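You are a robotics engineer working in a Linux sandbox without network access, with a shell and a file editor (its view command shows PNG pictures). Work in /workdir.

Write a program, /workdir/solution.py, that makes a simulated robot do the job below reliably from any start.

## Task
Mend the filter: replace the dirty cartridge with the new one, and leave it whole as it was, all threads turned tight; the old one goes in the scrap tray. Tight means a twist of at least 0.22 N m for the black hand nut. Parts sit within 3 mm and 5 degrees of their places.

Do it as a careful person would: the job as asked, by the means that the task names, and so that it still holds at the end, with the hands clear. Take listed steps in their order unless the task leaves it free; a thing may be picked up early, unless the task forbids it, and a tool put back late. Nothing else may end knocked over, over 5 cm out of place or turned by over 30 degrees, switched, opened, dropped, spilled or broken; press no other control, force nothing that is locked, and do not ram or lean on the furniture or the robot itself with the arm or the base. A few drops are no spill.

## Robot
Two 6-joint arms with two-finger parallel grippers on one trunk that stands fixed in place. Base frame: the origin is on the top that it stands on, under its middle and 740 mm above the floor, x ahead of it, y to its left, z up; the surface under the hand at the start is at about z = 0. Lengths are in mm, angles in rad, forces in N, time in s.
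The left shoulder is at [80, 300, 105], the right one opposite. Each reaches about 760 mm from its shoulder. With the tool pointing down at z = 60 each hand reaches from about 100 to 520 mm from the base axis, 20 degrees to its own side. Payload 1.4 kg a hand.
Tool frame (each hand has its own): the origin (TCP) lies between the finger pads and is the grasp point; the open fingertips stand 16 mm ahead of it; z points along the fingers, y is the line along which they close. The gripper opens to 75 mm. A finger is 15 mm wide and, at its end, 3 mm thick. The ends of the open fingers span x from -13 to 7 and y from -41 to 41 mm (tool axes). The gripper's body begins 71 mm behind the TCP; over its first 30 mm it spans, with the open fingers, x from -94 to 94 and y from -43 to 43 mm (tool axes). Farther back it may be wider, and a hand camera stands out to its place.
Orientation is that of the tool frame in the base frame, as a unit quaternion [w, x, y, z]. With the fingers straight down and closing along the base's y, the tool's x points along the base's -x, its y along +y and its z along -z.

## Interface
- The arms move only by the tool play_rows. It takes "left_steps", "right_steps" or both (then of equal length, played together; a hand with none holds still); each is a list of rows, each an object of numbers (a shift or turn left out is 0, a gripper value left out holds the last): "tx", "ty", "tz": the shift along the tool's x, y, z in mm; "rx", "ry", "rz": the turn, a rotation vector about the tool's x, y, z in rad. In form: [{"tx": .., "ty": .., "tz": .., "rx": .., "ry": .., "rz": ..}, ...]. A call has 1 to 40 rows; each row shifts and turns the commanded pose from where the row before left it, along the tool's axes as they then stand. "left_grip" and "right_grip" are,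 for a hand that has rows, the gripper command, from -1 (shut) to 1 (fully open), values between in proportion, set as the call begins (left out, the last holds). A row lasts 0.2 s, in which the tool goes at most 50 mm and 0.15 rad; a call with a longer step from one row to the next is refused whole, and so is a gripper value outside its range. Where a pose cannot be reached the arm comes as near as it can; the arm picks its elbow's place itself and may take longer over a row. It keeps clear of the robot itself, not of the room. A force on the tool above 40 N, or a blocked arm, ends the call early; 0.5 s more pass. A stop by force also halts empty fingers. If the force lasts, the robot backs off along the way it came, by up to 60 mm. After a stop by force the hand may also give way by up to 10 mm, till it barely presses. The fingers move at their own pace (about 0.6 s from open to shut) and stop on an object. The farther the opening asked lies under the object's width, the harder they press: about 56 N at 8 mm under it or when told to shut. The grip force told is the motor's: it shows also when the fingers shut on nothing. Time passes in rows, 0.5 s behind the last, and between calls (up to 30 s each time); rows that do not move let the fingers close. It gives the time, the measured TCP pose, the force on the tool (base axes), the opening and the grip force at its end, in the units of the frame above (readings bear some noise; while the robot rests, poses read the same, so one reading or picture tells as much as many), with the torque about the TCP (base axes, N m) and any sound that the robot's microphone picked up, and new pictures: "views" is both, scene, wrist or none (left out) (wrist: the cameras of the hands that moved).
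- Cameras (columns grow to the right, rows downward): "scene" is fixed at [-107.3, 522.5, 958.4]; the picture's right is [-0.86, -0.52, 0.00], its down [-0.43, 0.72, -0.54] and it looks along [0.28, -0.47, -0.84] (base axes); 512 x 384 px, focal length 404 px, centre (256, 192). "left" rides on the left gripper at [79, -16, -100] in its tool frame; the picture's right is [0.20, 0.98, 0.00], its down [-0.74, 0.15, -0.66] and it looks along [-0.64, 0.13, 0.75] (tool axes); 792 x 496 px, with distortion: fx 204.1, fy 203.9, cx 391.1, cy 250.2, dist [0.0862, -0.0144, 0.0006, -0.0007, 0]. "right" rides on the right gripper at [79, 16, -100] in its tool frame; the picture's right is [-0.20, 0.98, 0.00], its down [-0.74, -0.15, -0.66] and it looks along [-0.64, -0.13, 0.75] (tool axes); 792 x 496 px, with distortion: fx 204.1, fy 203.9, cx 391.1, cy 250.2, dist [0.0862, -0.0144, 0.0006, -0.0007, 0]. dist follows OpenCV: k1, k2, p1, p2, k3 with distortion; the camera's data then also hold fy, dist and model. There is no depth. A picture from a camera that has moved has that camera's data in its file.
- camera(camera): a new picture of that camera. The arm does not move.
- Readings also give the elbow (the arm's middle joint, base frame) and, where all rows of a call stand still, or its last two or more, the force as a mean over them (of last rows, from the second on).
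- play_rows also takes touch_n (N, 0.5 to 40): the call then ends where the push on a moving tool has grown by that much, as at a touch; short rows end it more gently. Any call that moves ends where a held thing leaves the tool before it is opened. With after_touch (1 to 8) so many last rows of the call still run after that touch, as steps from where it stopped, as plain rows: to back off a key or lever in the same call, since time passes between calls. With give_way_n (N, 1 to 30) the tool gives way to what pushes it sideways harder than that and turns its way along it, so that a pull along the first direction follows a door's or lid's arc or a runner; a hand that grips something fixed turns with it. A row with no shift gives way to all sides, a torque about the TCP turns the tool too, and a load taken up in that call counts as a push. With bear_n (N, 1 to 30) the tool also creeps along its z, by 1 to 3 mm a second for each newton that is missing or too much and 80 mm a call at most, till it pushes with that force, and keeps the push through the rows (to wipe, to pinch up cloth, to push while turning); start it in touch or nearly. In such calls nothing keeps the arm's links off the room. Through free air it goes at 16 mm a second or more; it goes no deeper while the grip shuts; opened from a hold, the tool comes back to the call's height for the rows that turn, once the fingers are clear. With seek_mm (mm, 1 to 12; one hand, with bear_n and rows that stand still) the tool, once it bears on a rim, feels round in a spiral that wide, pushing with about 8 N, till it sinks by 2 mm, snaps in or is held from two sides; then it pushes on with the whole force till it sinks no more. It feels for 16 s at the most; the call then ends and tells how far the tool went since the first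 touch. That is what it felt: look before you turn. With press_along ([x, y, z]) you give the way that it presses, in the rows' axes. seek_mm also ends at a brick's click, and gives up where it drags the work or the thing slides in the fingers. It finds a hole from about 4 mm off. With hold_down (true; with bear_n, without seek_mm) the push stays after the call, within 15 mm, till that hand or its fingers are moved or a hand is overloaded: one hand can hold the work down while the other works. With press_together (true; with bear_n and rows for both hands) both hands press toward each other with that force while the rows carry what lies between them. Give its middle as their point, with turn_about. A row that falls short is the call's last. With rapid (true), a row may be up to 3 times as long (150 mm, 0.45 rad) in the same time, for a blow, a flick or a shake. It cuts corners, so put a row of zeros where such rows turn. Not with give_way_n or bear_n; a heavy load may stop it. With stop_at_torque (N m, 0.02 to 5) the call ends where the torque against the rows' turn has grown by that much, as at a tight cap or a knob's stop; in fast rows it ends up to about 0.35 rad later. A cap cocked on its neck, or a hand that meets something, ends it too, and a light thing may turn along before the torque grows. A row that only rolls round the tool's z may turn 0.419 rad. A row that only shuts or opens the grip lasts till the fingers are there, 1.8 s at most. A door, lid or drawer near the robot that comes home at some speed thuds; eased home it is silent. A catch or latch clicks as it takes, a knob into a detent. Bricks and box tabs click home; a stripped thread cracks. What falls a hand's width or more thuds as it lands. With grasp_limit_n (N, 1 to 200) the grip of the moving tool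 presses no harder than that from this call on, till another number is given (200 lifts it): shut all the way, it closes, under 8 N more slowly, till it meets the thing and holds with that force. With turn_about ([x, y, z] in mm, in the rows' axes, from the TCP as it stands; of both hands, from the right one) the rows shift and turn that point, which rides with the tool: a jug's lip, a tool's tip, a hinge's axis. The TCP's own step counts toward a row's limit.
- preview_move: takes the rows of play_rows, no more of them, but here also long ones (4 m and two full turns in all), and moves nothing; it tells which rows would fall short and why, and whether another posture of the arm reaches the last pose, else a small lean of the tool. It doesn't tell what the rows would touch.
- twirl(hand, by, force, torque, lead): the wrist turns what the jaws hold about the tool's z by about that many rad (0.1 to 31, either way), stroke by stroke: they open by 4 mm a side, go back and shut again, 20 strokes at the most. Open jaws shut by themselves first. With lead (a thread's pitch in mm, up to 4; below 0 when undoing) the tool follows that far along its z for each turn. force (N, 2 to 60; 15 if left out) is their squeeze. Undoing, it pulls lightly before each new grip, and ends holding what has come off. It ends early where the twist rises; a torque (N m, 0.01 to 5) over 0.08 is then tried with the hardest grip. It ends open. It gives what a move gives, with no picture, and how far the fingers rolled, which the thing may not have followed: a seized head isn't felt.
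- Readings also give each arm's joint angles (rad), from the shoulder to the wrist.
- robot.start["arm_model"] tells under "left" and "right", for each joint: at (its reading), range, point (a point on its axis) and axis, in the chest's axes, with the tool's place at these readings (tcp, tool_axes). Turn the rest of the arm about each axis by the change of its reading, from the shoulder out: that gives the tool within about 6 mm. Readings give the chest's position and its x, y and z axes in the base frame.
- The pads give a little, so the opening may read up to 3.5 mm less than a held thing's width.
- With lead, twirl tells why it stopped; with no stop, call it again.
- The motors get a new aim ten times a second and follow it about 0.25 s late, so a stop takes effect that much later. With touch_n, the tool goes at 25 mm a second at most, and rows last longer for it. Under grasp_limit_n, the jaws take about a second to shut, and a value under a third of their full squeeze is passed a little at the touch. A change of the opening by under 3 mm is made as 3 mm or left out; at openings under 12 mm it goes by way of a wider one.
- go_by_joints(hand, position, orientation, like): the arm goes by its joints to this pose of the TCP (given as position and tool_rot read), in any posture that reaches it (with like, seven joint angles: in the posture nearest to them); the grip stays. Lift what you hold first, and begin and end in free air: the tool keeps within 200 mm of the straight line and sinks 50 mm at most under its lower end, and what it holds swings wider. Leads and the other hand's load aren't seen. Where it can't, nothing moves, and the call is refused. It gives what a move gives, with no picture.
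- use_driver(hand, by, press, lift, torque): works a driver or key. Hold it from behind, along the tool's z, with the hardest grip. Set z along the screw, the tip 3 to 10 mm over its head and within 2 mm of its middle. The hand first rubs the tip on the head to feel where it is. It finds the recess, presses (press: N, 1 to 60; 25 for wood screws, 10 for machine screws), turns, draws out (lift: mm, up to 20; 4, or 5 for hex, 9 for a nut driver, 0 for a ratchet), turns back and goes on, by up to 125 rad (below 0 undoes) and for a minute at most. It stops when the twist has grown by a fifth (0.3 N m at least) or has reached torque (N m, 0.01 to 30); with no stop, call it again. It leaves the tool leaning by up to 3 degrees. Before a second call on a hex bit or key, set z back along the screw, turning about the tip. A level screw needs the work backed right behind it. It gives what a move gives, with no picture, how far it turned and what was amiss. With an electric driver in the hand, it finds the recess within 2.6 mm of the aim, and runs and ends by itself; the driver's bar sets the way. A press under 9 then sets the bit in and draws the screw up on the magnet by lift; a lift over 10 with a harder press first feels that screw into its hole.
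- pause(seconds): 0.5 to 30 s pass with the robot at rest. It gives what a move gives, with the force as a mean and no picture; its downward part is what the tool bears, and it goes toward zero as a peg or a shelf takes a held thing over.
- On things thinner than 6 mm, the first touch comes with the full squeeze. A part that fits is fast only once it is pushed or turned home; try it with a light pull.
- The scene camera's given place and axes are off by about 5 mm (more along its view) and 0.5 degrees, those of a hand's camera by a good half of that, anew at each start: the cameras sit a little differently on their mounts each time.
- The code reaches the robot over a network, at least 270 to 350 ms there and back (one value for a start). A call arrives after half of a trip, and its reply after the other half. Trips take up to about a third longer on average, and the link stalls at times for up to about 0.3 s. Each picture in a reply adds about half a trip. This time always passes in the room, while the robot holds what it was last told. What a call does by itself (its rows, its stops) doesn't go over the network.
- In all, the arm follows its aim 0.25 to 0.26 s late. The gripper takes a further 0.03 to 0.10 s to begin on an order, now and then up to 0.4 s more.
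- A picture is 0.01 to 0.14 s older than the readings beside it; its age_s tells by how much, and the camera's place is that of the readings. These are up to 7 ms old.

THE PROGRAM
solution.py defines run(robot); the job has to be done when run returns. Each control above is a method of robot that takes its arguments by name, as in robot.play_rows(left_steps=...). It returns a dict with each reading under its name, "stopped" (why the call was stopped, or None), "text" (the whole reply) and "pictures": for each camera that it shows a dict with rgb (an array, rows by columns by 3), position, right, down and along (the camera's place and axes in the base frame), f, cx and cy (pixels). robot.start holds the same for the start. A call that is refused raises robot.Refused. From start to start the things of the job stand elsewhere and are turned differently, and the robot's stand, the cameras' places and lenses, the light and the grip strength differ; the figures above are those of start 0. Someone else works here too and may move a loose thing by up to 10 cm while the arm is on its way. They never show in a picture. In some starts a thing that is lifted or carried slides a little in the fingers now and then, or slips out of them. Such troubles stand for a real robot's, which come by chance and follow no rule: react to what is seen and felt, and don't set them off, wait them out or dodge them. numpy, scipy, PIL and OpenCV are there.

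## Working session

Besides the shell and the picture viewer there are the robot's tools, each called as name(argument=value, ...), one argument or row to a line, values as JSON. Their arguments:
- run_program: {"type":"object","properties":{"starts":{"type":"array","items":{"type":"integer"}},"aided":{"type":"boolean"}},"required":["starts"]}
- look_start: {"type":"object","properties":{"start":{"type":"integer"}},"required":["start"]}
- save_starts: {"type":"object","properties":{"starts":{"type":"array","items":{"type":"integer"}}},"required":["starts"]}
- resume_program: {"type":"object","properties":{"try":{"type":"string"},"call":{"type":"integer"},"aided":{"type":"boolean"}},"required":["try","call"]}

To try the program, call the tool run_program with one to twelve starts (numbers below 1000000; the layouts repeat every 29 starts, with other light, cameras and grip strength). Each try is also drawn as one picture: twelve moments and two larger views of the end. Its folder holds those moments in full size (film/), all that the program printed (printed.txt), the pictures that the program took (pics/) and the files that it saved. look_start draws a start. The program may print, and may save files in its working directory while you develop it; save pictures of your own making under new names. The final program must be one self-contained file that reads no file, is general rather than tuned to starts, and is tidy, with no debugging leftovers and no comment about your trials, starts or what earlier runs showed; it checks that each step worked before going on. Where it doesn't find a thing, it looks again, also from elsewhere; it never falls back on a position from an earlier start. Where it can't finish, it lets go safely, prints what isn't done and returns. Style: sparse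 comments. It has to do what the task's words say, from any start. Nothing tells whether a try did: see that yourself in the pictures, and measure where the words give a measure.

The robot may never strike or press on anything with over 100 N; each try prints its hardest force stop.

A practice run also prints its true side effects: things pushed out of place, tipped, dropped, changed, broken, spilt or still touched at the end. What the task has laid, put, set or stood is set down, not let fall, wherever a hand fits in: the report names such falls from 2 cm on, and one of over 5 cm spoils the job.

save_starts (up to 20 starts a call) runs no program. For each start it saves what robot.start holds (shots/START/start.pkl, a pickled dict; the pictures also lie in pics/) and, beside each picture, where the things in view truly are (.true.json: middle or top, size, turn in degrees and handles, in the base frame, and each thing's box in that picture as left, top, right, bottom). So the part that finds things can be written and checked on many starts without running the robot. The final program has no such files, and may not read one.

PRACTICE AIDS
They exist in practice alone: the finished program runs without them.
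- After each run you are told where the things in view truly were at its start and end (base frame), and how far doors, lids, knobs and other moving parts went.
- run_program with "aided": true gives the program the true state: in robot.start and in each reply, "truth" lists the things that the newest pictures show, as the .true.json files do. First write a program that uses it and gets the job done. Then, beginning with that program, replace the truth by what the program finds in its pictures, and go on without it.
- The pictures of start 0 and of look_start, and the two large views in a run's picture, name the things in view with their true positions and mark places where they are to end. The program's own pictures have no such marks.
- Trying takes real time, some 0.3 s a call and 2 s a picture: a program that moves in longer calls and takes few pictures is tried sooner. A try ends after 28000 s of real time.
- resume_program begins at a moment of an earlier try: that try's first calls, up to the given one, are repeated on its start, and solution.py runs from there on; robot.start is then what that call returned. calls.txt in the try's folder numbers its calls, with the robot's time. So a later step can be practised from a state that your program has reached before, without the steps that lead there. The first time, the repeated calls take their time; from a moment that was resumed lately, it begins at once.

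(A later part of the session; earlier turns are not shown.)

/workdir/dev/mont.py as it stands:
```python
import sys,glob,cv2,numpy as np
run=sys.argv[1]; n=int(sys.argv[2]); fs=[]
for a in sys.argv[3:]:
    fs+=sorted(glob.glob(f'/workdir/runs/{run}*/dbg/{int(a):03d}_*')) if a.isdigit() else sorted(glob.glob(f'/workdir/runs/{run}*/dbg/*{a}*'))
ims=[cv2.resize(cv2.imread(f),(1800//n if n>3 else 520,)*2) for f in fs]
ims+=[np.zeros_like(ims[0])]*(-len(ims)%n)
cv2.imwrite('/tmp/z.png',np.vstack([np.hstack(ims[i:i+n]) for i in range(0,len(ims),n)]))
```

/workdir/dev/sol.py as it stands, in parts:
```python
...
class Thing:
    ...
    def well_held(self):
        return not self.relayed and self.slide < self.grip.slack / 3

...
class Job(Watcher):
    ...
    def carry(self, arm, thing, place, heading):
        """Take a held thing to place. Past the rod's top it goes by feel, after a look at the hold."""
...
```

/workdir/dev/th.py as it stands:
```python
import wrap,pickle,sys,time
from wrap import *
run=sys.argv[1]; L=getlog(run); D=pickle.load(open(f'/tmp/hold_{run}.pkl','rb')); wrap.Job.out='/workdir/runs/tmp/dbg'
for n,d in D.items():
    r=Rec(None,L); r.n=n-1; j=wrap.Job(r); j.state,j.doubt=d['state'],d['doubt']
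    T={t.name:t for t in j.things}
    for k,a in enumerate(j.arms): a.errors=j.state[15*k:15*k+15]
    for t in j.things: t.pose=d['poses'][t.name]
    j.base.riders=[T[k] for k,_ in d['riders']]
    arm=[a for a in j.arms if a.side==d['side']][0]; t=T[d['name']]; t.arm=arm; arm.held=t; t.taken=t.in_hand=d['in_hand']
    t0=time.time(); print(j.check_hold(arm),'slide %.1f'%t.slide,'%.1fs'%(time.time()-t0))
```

View /tmp/z.png

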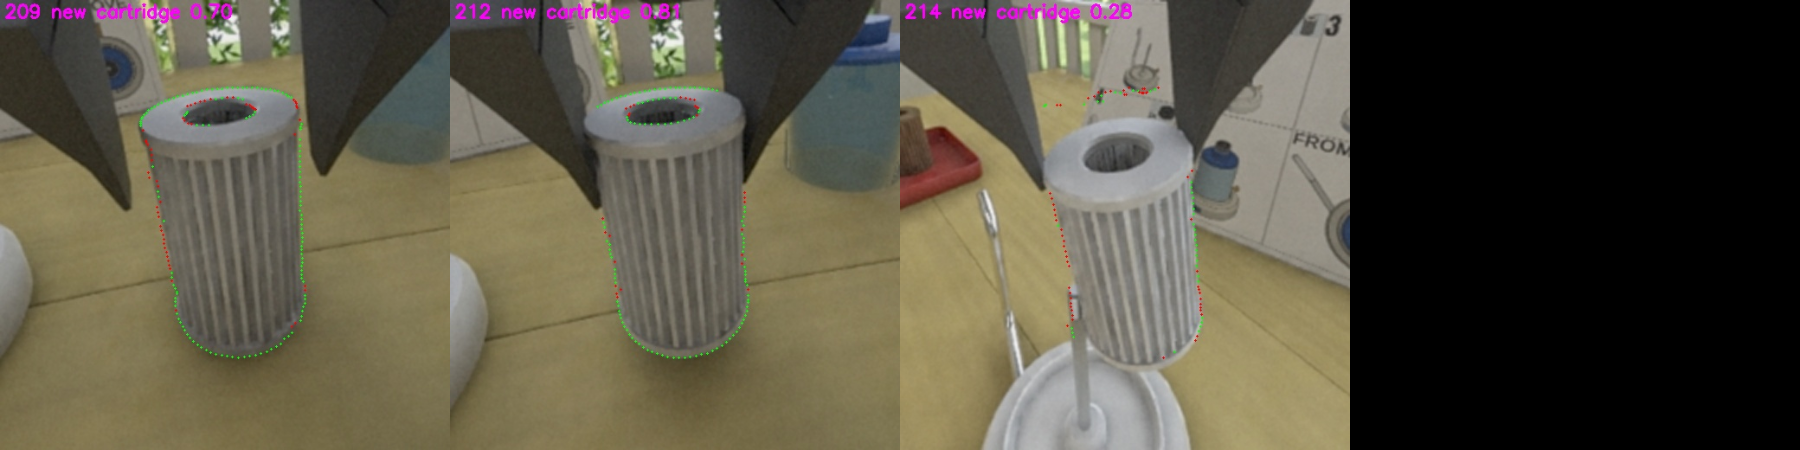

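```bash
cd /workdir/dev && sed -i 's/wrap\.Job/Job/g' th.py && python th.py 015_start6; cd ..; python dev/mont.py tmp 4 214 217 229 233
```

```text
hold 0.56 0.59 [-0.64  1.23  0.28  0.06  0.03  0.  ]
130   see nut n 31 match 0.86 med 0.08 surprise 0 at [195.2 -64.8 178.6] tilt [ 0.7 -1.4] truth [189.0, -63.0, 187.0] 178.0 1 
True slide 0.0 0.2s
hold 0.72 0.72 [ 0. -0.  0. -0.  0.  0.]
136   see nut n 35 match 1.00 med 0.06 surprise 0 at [ 337.7 -247.2   30.2] tilt [0.3 1. ] truth [334.0, -244.0, 40.0] 31.0 1 
True slide 0.0 0.2s
hold 0.86 0.86 [-0.  0. -0. -0.  0.  0.]
156   see housing n 108 match 0.99 med 0.20 surprise 0 at [196.4 -65.9  49.6] tilt [-0.3 -0.1] truth [189.0, -65.0, 106.0] 48.0 0 
True slide 0.0 0.3s
hold 0.41 0.83 [ 0.31  0.55 -4.43  0.   -0.   -0.  ]
161   see housing n 109 match 1.00 med 0.17 surprise 0 at [ 301.8 -374.7   23.1] tilt [ 1.4 -0.5] truth [298.0, -371.0, 81.0] 23.0 2 
True slide 4.0 0.3s
hold 0.82 0.82 [ 0. -0.  0. -0. -0.  0.]
184   see dirty cartridge n 115 match 0.99 med 0.07 surprise 0 at [193.5 -64.   49.4] tilt [ 0.3 -0.9] truth [189.0, -62.0, 93.0] 48.0 0 
True slide 0.4 0.7s
hold 0.82 0.82 [ 0.  0.  0.  0. -0. -0.]
189   see dirty cartridge n 119 match 0.92 med 0.09 surprise 0 at [211.8 388.1 101.6] tilt [0.  0.5] truth [210.0, 384.0, 148.0] 102.0 2 
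True slide 0.6 0.8s
hold 0.61 0.61 [ 0.  0.  0. -0. -0.  0.]
192   see dirty cartridge n 119 match 0.80 med 0.31 surprise 0 at [200.8 398.9  30.9] tilt [0.5 2.1] truth [201.0, 396.0, 78.0] 32.0 2 
True slide 0.5 0.8s
hold 0.88 0.88 [ 0.  0.  0. -0. -0.  0.]
212   see new cartridge n 148 match 0.81 med 0.34 surprise 0 at [ 187.8 -225.1   20.9] tilt [-0.4  0.1] truth [181.0, -222.0, 66.0] 20.0 0 
True slide 0.0 0.9s
hold 0.31 0.79 [ -2.65  -0.11 -23.02   0.    -0.     0.  ]
214   see new cartridge n 134 match 0.80 med 0.30 surprise 2 at [216.1 -86.  144.7] tilt [-7.2  2.9] truth [205.0, -84.0, 189.0] 140.0 8 
True slide 23.5 0.9s
hold 0.32 0.78 [ -2.65  -0.11 -23.02   0.     0.    -0.  ]
217   see new cartridge n 134 match 0.79 med 0.28 surprise 2 at [216.2 -87.  144.8] tilt [-7.2  3.5] truth [205.0, -84.0, 189.0] 140.0 8 
True slide 23.4 0.8s
hold 0.32 0.77 [ -2.65  -0.11 -23.02  -0.    -0.    -0.  ]
220   see new cartridge n 134 match 0.79 med 0.31 surprise 2 at [215.9 -87.  145.1] tilt [-7.1  3.7] truth [205.0, -84.0, 189.0] 140.0 8 
True slide 23.4 0.8s
hold 0.31 0.78 [ -2.65  -0.11 -23.02   0.    -0.     0.  ]
223   see new cartridge n 133 match 0.78 med 0.28 surprise 2 at [215.6 -87.2 145.1] tilt [-7.   3.9] truth [205.0, -84.0, 189.0] 140.0 9 
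True slide 23.4 0.8s
hold 0.31 0.76 [ -2.65  -0.11 -23.02   0.     0.     0.  ]
226   see new cartridge n 137 match 0.80 med 0.20 surprise 2 at [215.8 -87.5 145.2] tilt [-6.9  4.5] truth [205.0, -84.0, 190.0] 140.0 9 
True slide 23.4 0.9s
hold 0.31 0.76 [ -5.31  -0.22 -22.05   0.    -0.     0.  ]
229   see new cartridge n 137 match 0.76 med 0.24 surprise 4 at [215.3 -87.6 145.7] tilt [-6.7  4.8] truth [205.0, -84.0, 190.0] 140.0 9 
True slide 23.4 0.9s
hold 0.28 0.58 [ -3.49  -0.15 -21.21  -0.     0.    -0.  ]
233   see new cartridge n 158 match 0.88 med 0.29 surprise 2 at [ 194.7 -517.7    6.2] tilt [2.9 1.7] truth [193.0, -513.0, 52.0] 5.0 3 
True slide 23.1 0.9s
```

```bash
cd /workdir/dev && sed -i 's|self.slide < self.grip.slack / 3|self.slide < self.grip.slack / 2|' sol.py && rm -rf ../runs/tmp
```

```text
(no output)
```

run_program(
  starts=[6,15,8,13,19,24],
  aided=true,
)

```text
start 6: the program ran to its end; ended at 565 s after 224 calls; force stops 0; side effects: none; picture: runs/016_start6/film.png
truly, at the start (base frame, mm): water filter base middle [186.0, -23.0, 76.0], turned -60.0 degrees; cartridge middle [180.0, -222.0, 45.0], turned 13.0 degrees; clear filter housing middle [190.0, -63.0, 87.0], turned -60.0 degrees; black hand nut middle [190.0, -63.0, 153.0], turned -60.0 degrees; scrap top [205.0, 380.0, 4.0], turned -90.0 degrees; scrap tray middle [205.0, 380.0, 15.0], turned -90.0 degrees; leaflet middle [513.0, 40.0, 133.0], turned -75.0 degrees
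truly, at the end (base frame, mm): water filter base middle [186.0, -23.0, 76.0], turned -60.0 degrees; cartridge middle [180.0, -222.0, 45.0], turned 13.0 degrees; clear filter housing middle [312.0, -350.0, 57.0], turned -127.0 degrees; black hand nut middle [335.0, -240.0, 9.0], turned -125.0 degrees; dirty cartridge middle [316.0, 194.0, 45.0], turned -32.0 degrees; scrap top [205.0, 380.0, 4.0], turned -90.0 degrees; scrap tray middle [205.0, 380.0, 15.0], turned -90.0 degrees
s not seen
205 t519 l 6  p [196.7 398.5 239. ] h0.01 F [-0.2 -2.1 -3.8] M [ 0.04 -0.03  0.04] w 54.7 23.6 
206 t522 l 11  p [197.8 396.2 176.5] h0.50 F [0.5 0.2 0.4] M [-0.03  0.05 -0.04] w 54.7 23.9 
hold 0.81 0.8 [ 0.82 -0.9   0.08 -0.05 -0.04  0.  ]
207   see dirty cartridge n 123 match 0.91 med 0.10 surprise 0 at [197.4 396.2 104.5] tilt [-0.1 -0.1] truth [195.0, 391.0, 150.0] 104.0 2 
208 t527 l 13  p [198.  399.8 197.5] h0.00 F [-0.3 -0.4  0.8] M [-0.02  0.02  0.01] w 54.7 23.2 
Setback with the dirty cartridge: the tray is not seen
210 t530 l 6  p [200.2 400.2 239.3] h0.00 F [-0.8 -0.7 -4. ] M [ 0.03 -0.05  0.02] w 54.7 22.7 
211 t534 l 11  p [197.1 400.2 176.1] h0.49 F [0.6 0.9 1.3] M [-0.05  0.05 -0.05] w 54.7 23.3 
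hold 0.76 0.77 [ 0.74 -0.61 -2.32 -0.04 -0.03  0.  ]
212   see dirty cartridge n 125 match 0.89 med 0.09 surprise 1 at [196.8 401.3 100.8] tilt [-0.6 -1.2] truth [195.0, 395.0, 147.0] 100.0 3 
213 t539 l 13  p [201.3 400.  199.7] h0.00 F [-1.   0.3  0.7] M [-0.03  0.   -0.02] w 54.7 23.5 
Setback with the dirty cartridge: the tray is not seen
215 t542 l 6  p [201.9 399.2 242.2] h0.00 F [-0.8 -0.1 -4. ] M [ 0.02 -0.03 -0.04] w 54.7 23.3 
216 t545 l 11  p [197.6 402.8 179.2] h0.48 F [1.8 0.2 1.2] M [-0.01  0.07  0.03] w 54.7 23.4 
hold 0.79 0.78 [ 0.13  0.4   0.46 -0.02 -0.01  0.  ]
217   see dirty cartridge n 121 match 0.88 med 0.09 surprise 0 at [196.9 401.  104.6] tilt [0.1 0.4] truth [195.0, 396.0, 151.0] 105.0 2 
218 t550 l 13  p [200.  398.  200.8] h0.01 F [-0.3  0.8  1.1] M [ 0.01  0.09 -0.02] w 54.7 23.4 
Setback with the dirty cartridge: the tray is not seen
220 t554 l 6  p [201.  397.7 241.9] h0.02 F [-0.2 -0.4 -3.9] M [ 0.08 -0.07  0.  ] w 54.7 23.0 
Gave up, as there were too many setbacks with the dirty cartridge. Not done: put the dirty cartridge in the tray, fit the new cartridge, put the housing back, tighten the nut.
spot [300. 198.   0.] 274.761132297667 45.0
221 t558 l 27  p [301.3 200.5 243.8] h-0.01 F [-0.1  0.1 -1.7] M [ 0.   -0.05  0.03] w 42.9 0.1 stopped in row 20 (left hand): the held thing left the tool; the commanded pose is now the measured one heard: thud
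222 t560 l 2  p [301.4 200.4 243.7] h-0.01 F [-1.  -0.3  0.2] M [0.05 0.   0.  ] w 18.9 0.0 
Setback in letting go: the dirty cartridge left the fingers
223 t561 l 2 {'grip': 1.0} p [301.4 200.6 243.7] h-0.01 F [ 0.3  1.  -0.3] M [-0.01  0.   -0.01] w 74.9 0.0 
224 t565 l 16  p [248.2 416.1 214.9] h-0.00 F [-0.1  0.3 -1.4] M [ 0.04 -0.06  0.02] w 74.9 0.0

start 15: the program ran to its end; ended at 1640 s after 624 calls; force stops 0; side effects: none; picture: runs/016_start15/film.png
truly, at the start (base frame, mm): water filter base middle [150.0, 90.0, 76.0], turned -96.0 degrees; cartridge middle [188.0, -136.0, 45.0], turned 50.0 degrees; clear filter housing middle [129.0, 54.0, 87.0], turned -96.0 degrees; black hand nut middle [129.0, 54.0, 153.0], turned -96.0 degrees; scrap top [255.0, 430.0, 4.0], turned -90.0 degrees; scrap tray middle [255.0, 430.0, 15.0], turned -90.0 degrees; leaflet middle [516.0, -27.0, 133.0], turned -101.0 degrees
truly, at the end (base frame, mm): water filter base middle [149.0, 90.0, 76.0], turned -95.0 degrees; clear filter housing middle [129.0, 54.0, 87.0], turned -90.0 degrees; black hand nut middle [370.0, 239.0, 9.0], turned -86.0 degrees; scrap tray middle [255.0, 430.0, 15.0], turned -90.0 degrees
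 2.2 -2.8] M [ 0.02 -0.05  0.03] w 33.9 26.3 
607 t1603 l 3  p [137.7  61.4 187.5] h-1.05 F [-0.3  1.1 -1.9] M [0.   0.02 0.02] w 33.9 26.4 
thread 149.5022209640525 4.474037486236654
608 t1604 l 1  p [137.8  61.4 190.4] h-1.05 F [-1.   0.2 -1.9] M [0.   0.   0.01] w 33.9 26.1 
Setback with the nut: its thread does not catch
609 t1605 l 2  p [137.   60.8 201.6] h-1.06 F [-0.8  2.1 -1.4] M [-0.03 -0.05  0.03] w 33.9 25.8 
spot [364. 238.   0.] 251.31454359526114 45.0
hold 0.56 0.7 [-9.33  1.7   7.33 -0.   -0.19 -0.  ]
610   see nut n 44 match 0.98 med 0.13 surprise 0 at [132.8  54.8 175.7] tilt [3.3 9. ] truth [133.0, 59.0, 184.0] 172.0 9 
611 t1610 l 13 {'touch_n': 8} p [172.2  67.  195.6] h-1.02 F [ 0.1  1.4 -1.2] M [-0.02  0.   -0.01] w 33.9 25.9 
612 t1618 l 37  p [359.4 241.9  87. ] h-0.00 F [ 1.2 -0.7  0.9] M [0.04 0.06 0.03] w 33.9 25.6 
613 t1620 l 7 {'touch_n': 10} p [363.  239.7  57.5] h-0.00 F [-0.5 -0.3  0.5] M [0.03 0.   0.05] w 33.9 25.5 
hold 0.75 0.73 [-0.21  0.5   0.09 -0.02 -0.02 -0.  ]
614   see nut n 44 match 1.00 med 0.14 surprise 0 at [365.1 238.1  30.4] tilt [0.4 1. ] truth [369.0, 240.0, 43.0] 34.0 1 
615 t1623 l 3 {'touch_n': 10} p [361.3 238.6  46.7] h-0.00 F [0.1 0.7 1.4] M [ 0.04  0.04 -0.06] w 33.9 25.6 
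616 t1626 l 12 {'touch_n': 5} p [363.8 238.2  23.4] h-0.00 F [ 0.6 -0.2 -0.5] M [-0.02 -0.05 -0.02] w 33.9 25.8 stopped in row 10 (left hand): the force on the tool changed by as much as was asked; the commanded pose now l
617 t1627 l 2  p [363.7 238.2  23.4] h-0.00 F [ 0.4  0.8 -0.7] M [-0.01 -0.03 -0.02] w 33.9 26.1 
618 t1629 l 4 {'touch_n': 5} p [363.4 238.3  23.4] h-0.00 F [-2.1 -0.2 -1. ] M [-0.04 -0.05 -0.01] w 33.9 26.1 stopped in row 3 (left hand): the force on the tool changed by as much as was asked; the commanded pose now li
619 t1630 l 2  p [362.8 238.4  23.8] h0.00 F [-2.4  0.9 -0.7] M [-0.04 -0.09 -0.05] w 33.9 25.9 
620 t1631 l 2 {'grip': 1.0} p [362.8 239.3  23.8] h0.00 F [0.5 0.2 0.2] M [0.01 0.01 0.02] w 74.9 0.1 
621 t1633 l 5  p [363.  239.2  67.9] h0.00 F [ 1.   0.1 -1.7] M [-0.01 -0.09  0.01] w 74.9 0.0 
622   see nut n 54 match 0.96 med 0.25 surprise 2 at [365.  237.9  -2.1] tilt [ 0. -0.] truth [370.0, 239.0, 9.0] 0.0 0 
Gave up, as there were too many setbacks with the nut. Not done: tighten the nut.
623 t1636 l 2 {'grip': 1.0} p [363.  239.1  68.3] h0.00 F [ 0.6  0.3 -1.7] M [ 0.01 -0.02 -0.03] w 74.9 0.1 
624 t1640 l 17  p [246.6 414.6 217. ] h0.00 F [-1.5 -0.9 -3.5] M [ 0.06 -0.01  0.  ] w 74.9 0.1

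start 8: the program ran to its end; ended at 670 s after 266 calls; force stops 0; side effects: none; picture: runs/016_start8/film.png
truly, at the start (base frame, mm): water filter base middle [209.0, 34.0, 76.0], turned -18.0 degrees; cartridge middle [277.0, -336.0, 45.0], turned -8.0 degrees; clear filter housing middle [239.0, 6.0, 87.0], turned -18.0 degrees; black hand nut middle [239.0, 6.0, 153.0], turned -18.0 degrees; dirty cartridge middle [239.0, 6.0, 75.0], turned -18.0 degrees; scrap top [255.0, 380.0, 4.0], turned -90.0 degrees; scrap tray middle [255.0, 380.0, 15.0], turned -90.0 degrees; leaflet middle [497.0, 22.0, 133.0], turned -76.0 degrees
truly, at the end (base frame, mm): water filter base middle [209.0, 34.0, 76.0], turned -18.0 degrees; cartridge middle [356.0, -365.0, 29.0], turned 70.0 degrees; clear filter housing middle [137.0, 553.0, 57.0], turned 128.0 degrees; black hand nut middle [294.0, 203.0, 9.0], turned -34.0 degrees; dirty cartridge middle [259.0, 411.0, 49.0], turned 50.0 degrees; scrap top [255.0, 380.0, 4.0], turned -90.0 degrees; scrap tray middle [255.0, 380.0, 15.0], turned -90.0 degrees
672.    0.]
242 t601 r 6  p [ 181.1 -536.7  199.1] h0.00 F [-0.8  2.2 -2. ] M [0.01 0.05 0.  ] w 74.6 0.0 
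search new cartridge 0.31 [ 276. -723.    0.]
244 t610 r 30  p [ 141.7 -143.2  200.5] h0.01 F [0.8 0.4 0.3] M [0.03 0.   0.04] w 74.6 0.0 
search new cartridge 0.39 [224. -36.   0.]
246 t614 r 6  p [180.4 -62.3 199.7] h-0.00 F [ 0.1 -2.6 -2.4] M [0.   0.03 0.02] w 74.6 0.0 
search new cartridge 0.38 [240. -33.   0.]
248 t622 r 24  p [ 247.8 -414.8  215. ] h-0.01 F [-1.3  0.3 -1.5] M [-0.02 -0.03 -0.02] w 74.6 0.1 
249 t628 l 24  p [183.6  59.4 200.2] h-0.01 F [ 0.  -0.8  0.1] M [ 0.   -0.01 -0.04] w 74.6 0.0 
search new cartridge 0.38 [210.  36.   0.]
251 t632 l 6  p [140.3 142.2 199.2] h-0.00 F [ 1.4 -0.6  1.2] M [ 0.    0.01 -0.04] w 74.6 0.1 
search new cartridge 0.46 [221.  36.   0.]
252   see new cartridge n 23 match 0.25 med 1.38 surprise 13 at [217.8  29.6  -5.1] tilt [0.2 0.1] truth [356.0, -365.0, 29.0] -4.0 90 FAIL
253 t638 l 13  p [306.5 198.  199.6] h-0.00 F [-1.8  1.2 -0.5] M [0.02 0.04 0.01] w 74.6 0.0 
search new cartridge 0.3 [246.  43.   0.]
255 t642 l 6  p [224.8 231.2 200.4] h-0.00 F [ 0.1 -1.3  1.8] M [-0.01  0.    0.05] w 74.6 0.0 
search new cartridge 0.38 [207.  68.   0.]
257 t648 l 15  p [220.6 369.  201.1] h-0.01 F [ 1.1 -1.1 -1.2] M [ 0.01 -0.03  0.01] w 74.6 0.1 
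search new cartridge 0.46 [153. 574.   0.]
258   see new cartridge n 24 match 0.50 med 0.90 surprise 0 at [150.6 570.3   0.4] tilt [-0.  -0.1] truth [356.0, -365.0, 29.0] -4.0 90 FAIL
259 t653 l 6  p [305.7 401.7 197.9] h-0.00 F [-3.  -0.8 -2.3] M [-0.06 -0.01 -0.02] w 74.6 0.0 
search new cartridge 0.22 [156. 500.   0.]
261 t658 l 13  p [142.2 459.1 201.6] h0.01 F [1.  1.2 1.6] M [0.05 0.02 0.01] w 74.6 0.0 
search new cartridge 0.58 [143. 552.   0.]
262   see new cartridge n 1 match 0.00 med 0.00 surprise 0 at [142.8 551.8   0. ] tilt [0. 0.] truth [356.0, -365.0, 29.0] -4.0 90 FAIL
263 t663 l 6  p [180.5 539.3 197.5] h0.00 F [-0.8 -2.7 -3. ] M [-0.02  0.    0.05] w 74.6 0.0 
search new cartridge 0.69 [147. 561.   0.]
264   see new cartridge n 1 match 0.00 med 0.00 surprise 0 at [146.8 561.5   0. ] tilt [0. 0.] truth [356.0, -365.0, 29.0] -4.0 90 FAIL
Gave up, as the new cartridge was not found. Not done: fit the new cartridge, put the housing back, tighten the nut.
265 t666 l 2 {'grip': 1.0} p [180.5 539.4 197.7] h0.00 F [ 0.  -1.7 -2.4] M [0.01 0.02 0.  ] w 74.6 0.1 
266 t670 l 12  p [248.8 414.5 216. ] h0.00 F [-1.8  0.8 -2.3] M [ 0.04 -0.01 -0.02] w 74.6 0.1

start 13: the program ran to its end; ended at 1012 s after 382 calls; force stops 0; side effects: none; picture: runs/016_start13/film.png
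truly, at the start (base frame, mm): water filter base middle [162.0, 85.0, 76.0], turned -82.0 degrees; cartridge middle [220.0, -186.0, 45.0], turned 151.0 degrees; clear filter housing middle [150.0, 46.0, 87.0], turned -82.0 degrees; black hand nut middle [150.0, 46.0, 153.0], turned -82.0 degrees; scrap tray middle [205.0, 380.0, 15.0], turned -90.0 degrees; leaflet middle [446.0, -38.0, 133.0], turned -84.0 degrees
truly, at the end (base frame, mm): water filter base middle [162.0, 85.0, 76.0], turned -82.0 degrees; cartridge middle [151.0, 46.0, 75.0], turned -141.0 degrees; clear filter housing middle [150.0, 45.0, 87.0], turned -86.0 degrees; black hand nut middle [150.0, 46.0, 152.0], turned -94.0 degrees; dirty cartridge middle [208.0, 407.0, 49.0], turned 52.0 degrees; scrap top [205.0, 380.0, 4.0], turned -90.0 degrees; scrap tray middle [205.0, 380.0, 15.0], turned -90.0 degrees; leaflet middle [445.0, -41.0, 133.0], turned -84.0 degrees
rip': 0.25} p [154.2  44.6 165.7] h-1.00 F [0.1 0.7 1. ] M [-0.03 -0.02  0.04] w 47.3 0.0 
363 t971 l 16  p [148.9  42.5 166.2] h1.00 F [-0.4  2.8 -1.8] M [-0.04  0.   -0.05] w 47.3 0.1 
364 t973 l 2 {'grasp_limit_n': 30, 'grip': -1.0} p [149.1  42.5 166.2] h1.00 F [ 0.4  0.7 -0.7] M [-0.11  0.04  0.06] w 34.7 27.9 
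365 t980 l 20 {'stop_at_torque': 0.15} p [153.3  43.8 165.4] h-0.98 F [-0.1 -0.9  0. ] M [ 0.34  0.23 -0.02] w 34.4 27.7 stopped in row 20 (left hand): the torque grew by the amount asked; the commanded pose is now the measured one
366 t982 l 2  p [153.3  43.8 165.4] h-0.98 F [-0.6 -1.4  0.1] M [0.16 0.1  0.04] w 34.4 27.5 
367 t983 l 2 {'grip': 0.25} p [153.3  43.8 165.4] h-0.98 F [-0.7 -0.4 -0.3] M [ 0.   -0.01 -0.04] w 47.6 0.0 
368 t987 l 14  p [148.8  41.3 166. ] h0.80 F [ 0.  -1.3  1.4] M [ 0.02  0.02 -0.05] w 47.6 0.1 
369 t988 l 4  p [149.   42.5 165.5] h0.51 F [ 0.3 -2.1  1.2] M [ 0.02 -0.01  0.03] w 47.6 0.0 
370 t990 l 2 {'grasp_limit_n': 45, 'grip': -1.0} p [149.7  43.9 165.5] h0.50 F [-1.3 -3.9  1.2] M [ 0.23 -0.27  0.11] w 34.7 41.6 
371 t992 l 3  p [149.5  44.  165.4] h0.47 F [-0.6 -2.5  2.5] M [ 0.11 -0.09  0.15] w 34.7 41.1 
372 t993 l 3  p [149.4  43.8 165.2] h0.43 F [-1.7  3.6  1.3] M [-0.25  0.    0.14] w 34.7 41.3 
373 t994 l 3  p [149.8  44.1 165.3] h0.38 F [-0.5 -3.3  2.5] M [ 0.12 -0.08  0.24] w 34.7 41.3 
374 t996 l 3  p [149.6  44.1 165.2] h0.34 F [-0.7 -2.3  3.5] M [ 0.09 -0.02  0.28] w 34.7 41.4 
375 t997 l 3  p [150.   44.  165.2] h0.29 F [-0.1 -2.1  0.2] M [ 0.03 -0.09  0.32] w 34.7 41.5 
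376 t999 l 3  p [150.3  44.2 165.1] h0.24 F [-1.6 -2.1  2.6] M [ 0.08 -0.33  0.41] w 34.7 40.9 
377 t1000 l 3  p [150.4  44.3 165.1] h0.19 F [-0.9 -2.2  0.4] M [ 0.17 -0.3   0.41] w 34.7 41.4 
The nut is tight at about 0.38 N m
378 t1002 l 2 {'grip': 1.0} p [150.6  44.5 165.1] h0.16 F [-0.2  0.1  0.1] M [0.   0.01 0.03] w 74.8 0.1 
379 t1003 l 3  p [150.8  43.5 190.6] h0.16 F [-1.  -0.2 -1.6] M [ 0.01 -0.03  0.02] w 74.8 0.0 
380   see filter n 150 match 0.95 med 0.33 surprise 3 at [152.1  40.7   0.4] tilt [ 0.2 -0.1] truth [150.0, 45.0, 87.0] 30.0 0 
380   see nut n 58 match 0.91 med 0.15 surprise 2 at [151.5  41.9 145.4] tilt [-0.1  0. ] truth [150.0, 46.0, 152.0] 144.0 0 
final level 144.95229511640338
The filter is mended.
381 t1006 l 2 {'grip': 1.0} p [150.8  43.2 190.6] h0.16 F [-1.   0.3 -0.8] M [-0.02 -0.01  0.02] w 74.8 0.2 
382 t1012 l 26  p [251.4 414.3 216.2] h-0.00 F [-0.8 -1.9 -0.8] M [ 0.03 -0.02 -0.01] w 74.8 0.0

start 19: the program ran to its end; ended at 1089 s after 423 calls; force stops 0; side effects: none; picture: runs/016_start19/film.png
truly, at the start (base frame, mm): water filter base middle [207.0, 83.0, 76.0], turned -100.0 degrees; cartridge middle [206.0, -434.0, 45.0], turned 72.0 degrees; clear filter housing middle [183.0, 49.0, 87.0], turned -100.0 degrees; black hand nut middle [183.0, 49.0, 153.0], turned -100.0 degrees; scrap top [255.0, 330.0, 4.0], turned -90.0 degrees; scrap tray middle [255.0, 330.0, 15.0], turned -90.0 degrees; leaflet middle [488.0, -24.0, 133.0], turned -73.0 degrees
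truly, at the end (base frame, mm): water filter base middle [207.0, 83.0, 76.0], turned -101.0 degrees; cartridge middle [184.0, 49.0, 75.0], turned -161.0 degrees; clear filter housing middle [183.0, 49.0, 87.0], turned -102.0 degrees; black hand nut middle [183.0, 49.0, 152.0], turned -129.0 degrees; dirty cartridge middle [260.0, 335.0, 49.0], turned -11.0 degrees; scrap top [255.0, 330.0, 4.0], turned -90.0 degrees; scrap tray middle [255.0, 330.0, 15.0], turned -90.0 degrees
l 16  p [181.   47.8 165.9] h1.00 F [ 0.1  3.5 -2.6] M [-0.01  0.03 -0.04] w 46.9 0.1 
404 t1056 l 2 {'grasp_limit_n': 30, 'grip': -1.0} p [182.2  48.1 165.9] h1.01 F [-1.  -0.1 -0.5] M [0.05 0.04 0.04] w 35.0 29.7 
405 t1058 l 20 {'stop_at_torque': 0.15} p [182.4  48.9 166. ] h0.77 F [-0.5  3.1  0.4] M [-0.02 -0.01 -0.09] w 35.0 29.6 stopped in row 3 (left hand): the torque grew by the amount asked; the commanded pose is now the measured one
406 t1060 l 2  p [182.4  48.9 166. ] h0.77 F [-0.2  1.5 -0.6] M [-0.04  0.   -0.06] w 35.0 28.9 
407 t1061 l 2 {'grip': 0.25} p [182.1  48.1 166.1] h0.79 F [ 0.3  2.6 -1.6] M [-0.03 -0.01 -0.04] w 46.9 0.2 
408 t1062 l 1  p [180.7  47.6 166.1] h0.82 F [-0.5  3.  -2.1] M [-0.05  0.05 -0.04] w 46.9 0.0 
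409 t1064 l 4  p [181.9  49.2 165.5] h0.52 F [-0.6  1.4 -2.2] M [0.01 0.   0.02] w 46.9 0.0 
410 t1065 l 2 {'grasp_limit_n': 45, 'grip': -1.0} p [182.2  50.3 166.2] h0.51 F [ 0.2 -3.2  4. ] M [ 0.4  -0.09  0.08] w 33.9 40.4 
411 t1067 l 3  p [182.4  50.4 166.1] h0.48 F [-0.6 -0.8  1.6] M [-0.24 -0.14  0.13] w 33.9 40.5 
412 t1068 l 3  p [182.7  50.7 165.9] h0.43 F [-1.5 -0.9  3. ] M [-0.07 -0.08  0.21] w 33.9 40.4 
413 t1070 l 3  p [182.8  50.8 166.1] h0.39 F [-1.7 -0.3  1.5] M [-0.15 -0.09  0.23] w 33.9 40.0 
414 t1071 l 3  p [183.   51.1 165.9] h0.35 F [-0.9 -1.7  2.3] M [-0.01 -0.11  0.31] w 33.9 40.5 
415 t1072 l 3  p [182.9  51.1 165.9] h0.30 F [-0.5 -2.2  3.3] M [ 0.23 -0.18  0.41] w 33.9 40.0 
416 t1074 l 3  p [183.2  51.5 165.8] h0.26 F [-1.  -2.3  3. ] M [ 0.01 -0.02  0.35] w 33.9 40.1 
417 t1076 l 3  p [183.2  51.5 165.7] h0.21 F [-0.4 -0.7  1.8] M [ 0.04 -0.06  0.4 ] w 33.9 40.5 
418 t1077 l 3  p [182.9  51.5 165.8] h0.17 F [-0.1 -1.2  2.4] M [-0.04  0.07  0.5 ] w 33.9 40.5 
The nut is tight at about 0.48 N m
419 t1078 l 2 {'grip': 1.0} p [183.5  51.  165.3] h0.12 F [-1.7 -0.5 -0.2] M [ 0.05 -0.02  0.08] w 74.5 0.1 
420 t1080 l 3  p [183.4  49.9 190.8] h0.12 F [-0.9  1.3 -2.5] M [-0.02 -0.02  0.  ] w 74.5 0.0 
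421   see filter n 132 match 0.98 med 0.29 surprise 4 at [185.1  46.6   0.1] tilt [0.2 0.1] truth [183.0, 49.0, 87.0] 30.0 0 
421   see nut n 58 match 0.97 med 0.13 surprise 2 at [184.6  47.9 145.1] tilt [-0.1  0. ] truth [183.0, 49.0, 152.0] 144.0 0 
final level 144.99638291459613
The filter is mended.
422 t1083 l 2 {'grip': 1.0} p [183.4  49.6 190.9] h0.12 F [-0.8  1.4 -2.2] M [0.02 0.02 0.04] w 74.5 0.0 
423 t1088 l 24  p [250.3 415.6 215.8] h-0.00 F [-1.  -1.8 -2.4] M [ 0.01 -0.02  0.04] w 74.5 0.0

start 24: the program ran to its end; ended at 671 s after 276 calls; force stops 0; side effects: none; picture: runs/016_start24/film.png
truly, at the start (base frame, mm): water filter base middle [192.0, -23.0, 76.0], turned -143.0 degrees; cartridge middle [293.0, -228.0, 45.0], turned 64.0 degrees; clear filter housing middle [152.0, -32.0, 87.0], turned -143.0 degrees; black hand nut middle [152.0, -32.0, 153.0], turned -143.0 degrees; dirty cartridge middle [152.0, -32.0, 75.0], turned -143.0 degrees; scrap top [255.0, 330.0, 4.0], turned -90.0 degrees; scrap tray middle [255.0, 330.0, 15.0], turned -90.0 degrees; leaflet middle [503.0, -38.0, 133.0], turned -82.0 degrees
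truly, at the end (base frame, mm): water filter base middle [191.0, -23.0, 76.0], turned -142.0 degrees; cartridge middle [152.0, -32.0, 75.0], turned 127.0 degrees; clear filter housing middle [222.0, -503.0, 57.0], turned 94.0 degrees; black hand nut middle [300.0, -400.0, 9.0], turned 80.0 degrees; dirty cartridge middle [259.0, 335.0, 49.0], turned -49.0 degrees; scrap top [255.0, 330.0, 4.0], turned -90.0 degrees; scrap tray middle [255.0, 330.0, 15.0], turned -90.0 degrees
1.0, 224.0] 167.0 0 FAIL
search filter 0.47 [160. -30.   0.]
260   see filter n 1 match 0.00 med 0.00 surprise 0 at [160.2 -30.2   0. ] tilt [0. 0.] truth [150.0, -31.0, 224.0] 167.0 0 FAIL
Setback with the housing: it is not seen over the filter
261 t636 r 1  p [158.5 -34.9 288. ] h-0.00 F [-0.3 -1.9 -4.2] M [-0.02 -0.01  0.02] w 41.0 42.8 
Gave up, as there were too many setbacks with the housing. Not done: put the housing back, tighten the nut.
spot [ 222. -504.    0.] 297.0801607351757 45.0
hold 0.86 0.85 [ 0.94  0.59  0.01  0.   -0.01  0.  ]
262   see housing n 112 match 1.00 med 0.13 surprise 0 at [160.7 -28.3 168.3] tilt [-0.1  0.1] truth [150.0, -31.0, 224.0] 167.0 0 
263 t642 r 15 {'touch_n': 8} p [220.5 -69.  285.5] h-0.01 F [-0.5 -0.7 -4.1] M [0.03 0.05 0.  ] w 41.0 42.1 
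264 t650 r 39  p [ 216.5 -492.   172.8] h-0.02 F [ 0.  -0.6  0. ] M [0.07 0.05 0.01] w 41.0 42.6 
265 t652 r 5 {'touch_n': 10} p [ 219.1 -498.4  150. ] h-0.01 F [-0.8  1.3 -1.3] M [0.07 0.04 0.  ] w 41.0 42.6 
hold 0.82 0.81 [ 0.88  0.66  0.02  0.01 -0.01  0.  ]
266   see housing n 113 match 1.00 med 0.17 surprise 0 at [ 222.5 -502.6   30.4] tilt [-0.1 -0.2] truth [222.0, -499.0, 87.0] 29.0 1 
267 t656 r 3 {'touch_n': 10} p [ 216.7 -500.7  139.2] h0.00 F [ 1.6  0.2 -0.6] M [ 0.04  0.02 -0.05] w 41.0 42.5 
268 t658 r 10 {'touch_n': 5} p [ 218.4 -501.9  120.3] h0.01 F [-1.1  0.9 -3. ] M [-0.13 -0.05 -0.02] w 41.0 42.1 stopped in row 9 (right hand): the force on the tool changed by as much as was asked; the commanded pose now l
269 t660 r 2  p [ 218.4 -501.9  120.3] h0.01 F [-1.2  0.6 -2.7] M [-0.13 -0.03  0.01] w 41.0 42.7 
270 t661 r 3 {'touch_n': 5} p [ 218.2 -502.3  120.3] h0.01 F [-0.9  1.9 -0.9] M [-0.07  0.03 -0.07] w 41.0 42.5 stopped in row 3 (right hand): the force on the tool changed by as much as was asked; the commanded pose now l
271 t662 r 2  p [ 217.9 -502.5  120.4] h0.01 F [-0.2  2.  -1.3] M [-0.07 -0.01 -0.04] w 41.0 42.6 
272 t664 r 2 {'grip': 1.0} p [ 218.1 -502.7  120.6] h0.01 F [ 0.   2.3 -1.8] M [-0.08  0.01 -0.03] w 75.1 0.1 
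273 t666 r 5  p [ 218.7 -502.5  165.2] h0.00 F [-0.2  2.6 -1.9] M [-0.06 -0.06 -0.01] w 75.1 0.1 
274   see housing n 114 match 0.99 med 0.19 surprise 3 at [ 221.2 -505.8    0.5] tilt [0.3 0.2] truth [222.0, -503.0, 57.0] 0.0 0 
275 t668 r 2 {'grip': 1.0} p [ 218.9 -502.6  165.4] h0.00 F [-0.7  1.2 -1.6] M [-0.04 -0.03 -0.02] w 75.1 0.1 
276 t671 r 10  p [ 247.2 -414.8  216. ] h0.00 F [-0.8  0.8 -3.2] M [-0.05 -0.02 -0.01] w 75.1 0.1
```

```bash
cd /workdir; for s in 6 15 8 13 19 24; do echo "== $s"; grep -n "STEP\|Setback\|Gave\|left the tool\|^tray\|^thread" runs/016_start$s/printed.txt | cut -c1-170 | awk '{k=$0; sub(/^[0-9]+:/,"",k); if(k!=p) print; p=k}' | head -42; done
```

```text
== 6
19:tray [212. 392.] [185. 145.]
22:tray [200. 400.] [160. 150.]
44:==== STEP take off the nut call 31
164:==== STEP take off the housing call 139
195:==== STEP put the dirty cartridge in the tray call 164
219:Setback with the dirty cartridge: the tray is not seen
263:Gave up, as there were too many setbacks with the dirty cartridge. Not done: put the dirty cartridge in the tray, fit the new cartridge, put the housing back, tighten
265:221 t558 l 27  p [301.3 200.5 243.8] h-0.01 F [-0.1  0.1 -1.7] M [ 0.   -0.05  0.03] w 42.9 0.1 stopped in row 20 (left hand): the held thing left the tool; the comma
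267:Setback in letting go: the dirty cartridge left the fingers
== 15
39:tray [260. 441.] [195. 157.]
41:tray [252. 438.] [185. 155.]
42:==== STEP take off the nut call 31
156:==== STEP take off the housing call 133
186:==== STEP put the dirty cartridge in the tray call 157
209:tray [255. 435.] [190. 150.]
222:==== STEP fit the new cartridge call 186
257:==== STEP put the housing back call 212
275:Setback with the housing: it has slid in the fingers
339:==== STEP tighten the nut call 276
378:thread 149.56946649032008 3.8144793849367886
395:thread 149.80211051928546 3.6041340021101576
407:thread 149.91712987863386 3.368380327093007
424:thread 149.51952226546868 3.7233250719000637
437:thread 149.94152402353316 4.085345848212228
439:Setback with the nut: its thread does not catch
446:354 t914 l 7 {'touch_n': 10} p [362.6 238.9  56. ] h-0.00 F [ 2.   0.4 -0.3] M [ 0.01  0.03 -0.05] w 0.0 30.6 stopped in row 6 (left hand): the held thing left the to
448:Setback with the nut: the nut left the fingers
492:thread 150.77923072009628 4.363630655715298
517:thread 147.9816584628862 2.6979975899091926
530:thread 149.7322181606387 3.684867377404771
544:thread 149.12519026258389 3.7111527276133245
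556:thread 150.45933711190918 5.005413932882959
558:Setback with the nut: its thread does not catch
612:thread 149.9412539797477 5.225480325195349
626:thread 150.27536053341947 4.519003351766003
639:thread 149.1735083151438 3.7087521129741674
656:thread 148.8228338193472 3.044532785704405
668:thread 150.4502771168885 4.41748755141316
670:Setback with the nut: its thread does not catch
725:thread 148.6838674941155 3.2102365173012686
739:thread 150.4284533156039 4.999844813319299
763:thread 149.15436430844431 3.681307187376035
775:thread 150.365719137748 4.6155502159359685
787:thread 149.5022209640525 4.474037486236654
789:Setback with the nut: its thread does not catch
807:Gave up, as there were too many setbacks with the nut. Not done: tighten the nut.
== 8
39:tray [260. 392.] [185. 160.]
41:tray [250. 389.] [174. 156.]
42:==== STEP take off the nut call 31
164:==== STEP take off the housing call 139
177:150 t400 l 14  p [243.3   5.2 216.8] h-0.01 F [-0.7 -0.1  0.2] M [-0.02  0.01 -0.03] w 0.0 12.9 stopped in row 7 (left hand): the held thing left the tool; the comman
179:Setback with the housing: the housing left the fingers
215:==== STEP put the dirty cartridge in the tray call 180
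241:tray [252. 387.] [155. 185.]
245:tray [255. 412.] [147. 158.]
258:==== STEP fit the new cartridge call 215
273:228 t568 r 35  p [ 272.2 -343.7  188.6] h0.27 F [ 1.1  0.2 -0.5] M [0.02 0.01 0.01] w 39.4 0.0 stopped in row 6 (right hand): the held thing left the tool; the comman
275:Setback with the new cartridge: the new cartridge left the fingers
315:Gave up, as the new cartridge was not found. Not done: fit the new cartridge, put the housing back, tighten the nut.
== 13
39:tray [210. 392.] [185. 150.]
41:tray [200. 398.] [165. 150.]
42:==== STEP take off the nut call 31
157:==== STEP take off the housing call 134
188:==== STEP put the dirty cartridge in the tray call 159
212:Setback with the dirty cartridge: the tray is not seen
223:tray [201. 407.] [131. 183.]
236:==== STEP fit the new cartridge call 198
274:==== STEP put the housing back call 227
319:==== STEP tighten the nut call 261
353:thread 151.4467610363331 1.2129523100663846
== 19
39:tray [260. 340.] [186. 158.]
41:==== STEP take off the nut call 31
158:==== STEP take off the housing call 136
189:==== STEP put the dirty cartridge in the tray call 161
213:tray [258. 338.] [185. 155.]
226:==== STEP fit the new cartridge call 191
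265:==== STEP put the housing back call 221
311:==== STEP tighten the nut call 255
349:thread 151.42886635584185 1.1944424147543486
352:Setback with the nut: a move was refused: row 1 steps farther than a row can; nothing moved
395:thread 151.08578231577474 1.1307428564797704
== 24
19:tray [258. 335.] [180. 155.]
43:==== STEP take off the nut call 31
159:==== STEP take off the housing call 135
189:==== STEP put the dirty cartridge in the tray call 159
213:tray [260. 340.] [190. 150.]
226:==== STEP fit the new cartridge call 189
263:==== STEP put the housing back call 217
287:Setback with the housing: it is not seen over the filter
366:Gave up, as there were too many setbacks with the housing. Not done: put the housing back, tighten the nut.
```

```bash
cd /workdir && for s in 6 15 8 13 19 24; do echo "== $s"; grep -A1 "^hold" runs/016_start$s/printed.txt | grep -v '^--' | paste - - | awk '{if ($3-$2>0.08 || /FAIL/) print}' | cut -c1-230 | head -12; done
```

```text
== 6
hold 0.73 0.83 [-0.54 -1.09 -2.93 -0.01  0.01  0.  ]	156   see housing n 110 match 1.00 med 0.20 surprise 1 at [ 316.  -350.4   26.2] tilt [ 0.  -0.4] truth [311.0, -347.0, 84.0] 26.0 1 
== 15
hold 0.41 0.52 [ 4.76 -1.49 -8.88  0.04  0.13  0.  ]	117   see nut n 29 match 0.68 med 0.22 surprise 1 at [134.7  50.  166.5] tilt [ 9.3 -3. ] truth [127.0, 55.0, 184.0] 175.0 0 
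hold 0.54 0.66 [-12.26   2.53  10.24  -0.05  -0.15  -0.  ]	125   see nut n 37 match 1.00 med 0.08 surprise 0 at [351.7 238.9  40. ] tilt [-9.9  1.6] truth [354.0, 241.0, 51.0] 39.0 10 
hold 0.57 0.8 [ 0.16  0.12 -3.55  0.01  0.    0.  ]	149   see housing n 113 match 1.00 med 0.17 surprise 0 at [ 78.1 558.5  27.3] tilt [-0.3  0.8] truth [83.0, 561.0, 83.0] 24.0 2 
hold 0.21 0.83 [ 2.58 -0.8  -5.46 -0.   -0.03 -0.  ]	226   see housing n 114 match 0.98 med 0.19 surprise 0 at [190.   83.3 156.7] tilt [ 1.2 -0.6] truth [190.0, 87.0, 214.0] 156.0 1 
hold 0.55 0.81 [ 2.37 -2.77 -2.36 -0.   -0.03 -0.  ]	255   see housing n 112 match 0.99 med 0.20 surprise 1 at [188.1  83.8 160.2] tilt [ 1.1 -0.7] truth [188.0, 88.0, 217.0] 159.0 1 
hold 0.38 0.56 [-1.79  0.69 -2.82  0.03  0.2  -0.  ]	293   see nut n 30 match 0.71 med 0.28 surprise 11 at [135.5  49.7 158.4] tilt [10.3 -4.3] truth [131.0, 55.0, 174.0] 165.0 1 
hold 0.52 0.68 [-10.64   1.23   8.68  -0.03  -0.2   -0.  ]	351   see nut n 38 match 0.95 med 0.11 surprise 1 at [136.3  56.1 176.8] tilt [4.2 8.3] truth [136.0, 61.0, 185.0] 174.0 8 
hold 0.41 0.54 [-4.33  1.36 -1.86  0.05  0.28 -0.  ]	374   see nut n 29 match 0.70 med 0.37 surprise 19 at [135.1  46.8 160.3] tilt [10.9 -2.7] truth [131.0, 52.0, 177.0] 168.0 0 
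hold 0.23 0.54 [-12.49   1.35   0.92   0.03   0.1   -0.  ]	393   see nut n 30 match 0.63 med 0.35 surprise 5 at [119.1  49.6 154.6] tilt [ 5.8 -1.6] truth [114.0, 55.0, 168.0] 158.0 5 
hold 0.57 0.59 [-4.43  0.44  5.29 -0.04 -0.27 -0.  ]	396   see nut n 33 match 0.52 med 0.37 surprise 1 at [131.   49.2 157.5] tilt [-2.4 -1.6] truth [123.0, 56.0, 171.0] 159.0 11 FAIL
hold 0.42 0.57 [-1.62  0.44 -2.63  0.02  0.22 -0.  ]	400   see nut n 34 match 0.67 med 0.41 surprise 6 at [131.6  46.6 151. ] tilt [11.6 -1.6] truth [129.0, 52.0, 166.0] 157.0 2 
hold 0.55 0.7 [-4.94  0.46  5.4  -0.02 -0.19 -0.  ]	438   see nut n 42 match 0.98 med 0.11 surprise 2 at [133.7  54.6 175.2] tilt [4.6 8.5] truth [133.0, 59.0, 184.0] 172.0 9 
== 8
hold 0.37 0.5 [-14.14   0.26  -7.6    0.01   0.42  -0.  ]	121   see nut n 36 match 0.38 med 0.77 surprise 2 at [228.2  -0.6 169.9] tilt [24.8 -1.3] truth [240.0, 6.0, 182.0] 174.0 0 FAIL
hold 0.3 0.51 [-0.17  0.66 -4.78  0.01  0.24  0.  ]	125   see nut n 28 match 0.67 med 0.24 surprise 11 at [252.5   5.3 156.5] tilt [10.8 -0.9] truth [241.0, 6.0, 172.0] 163.0 2 
== 13
== 19
== 24
```

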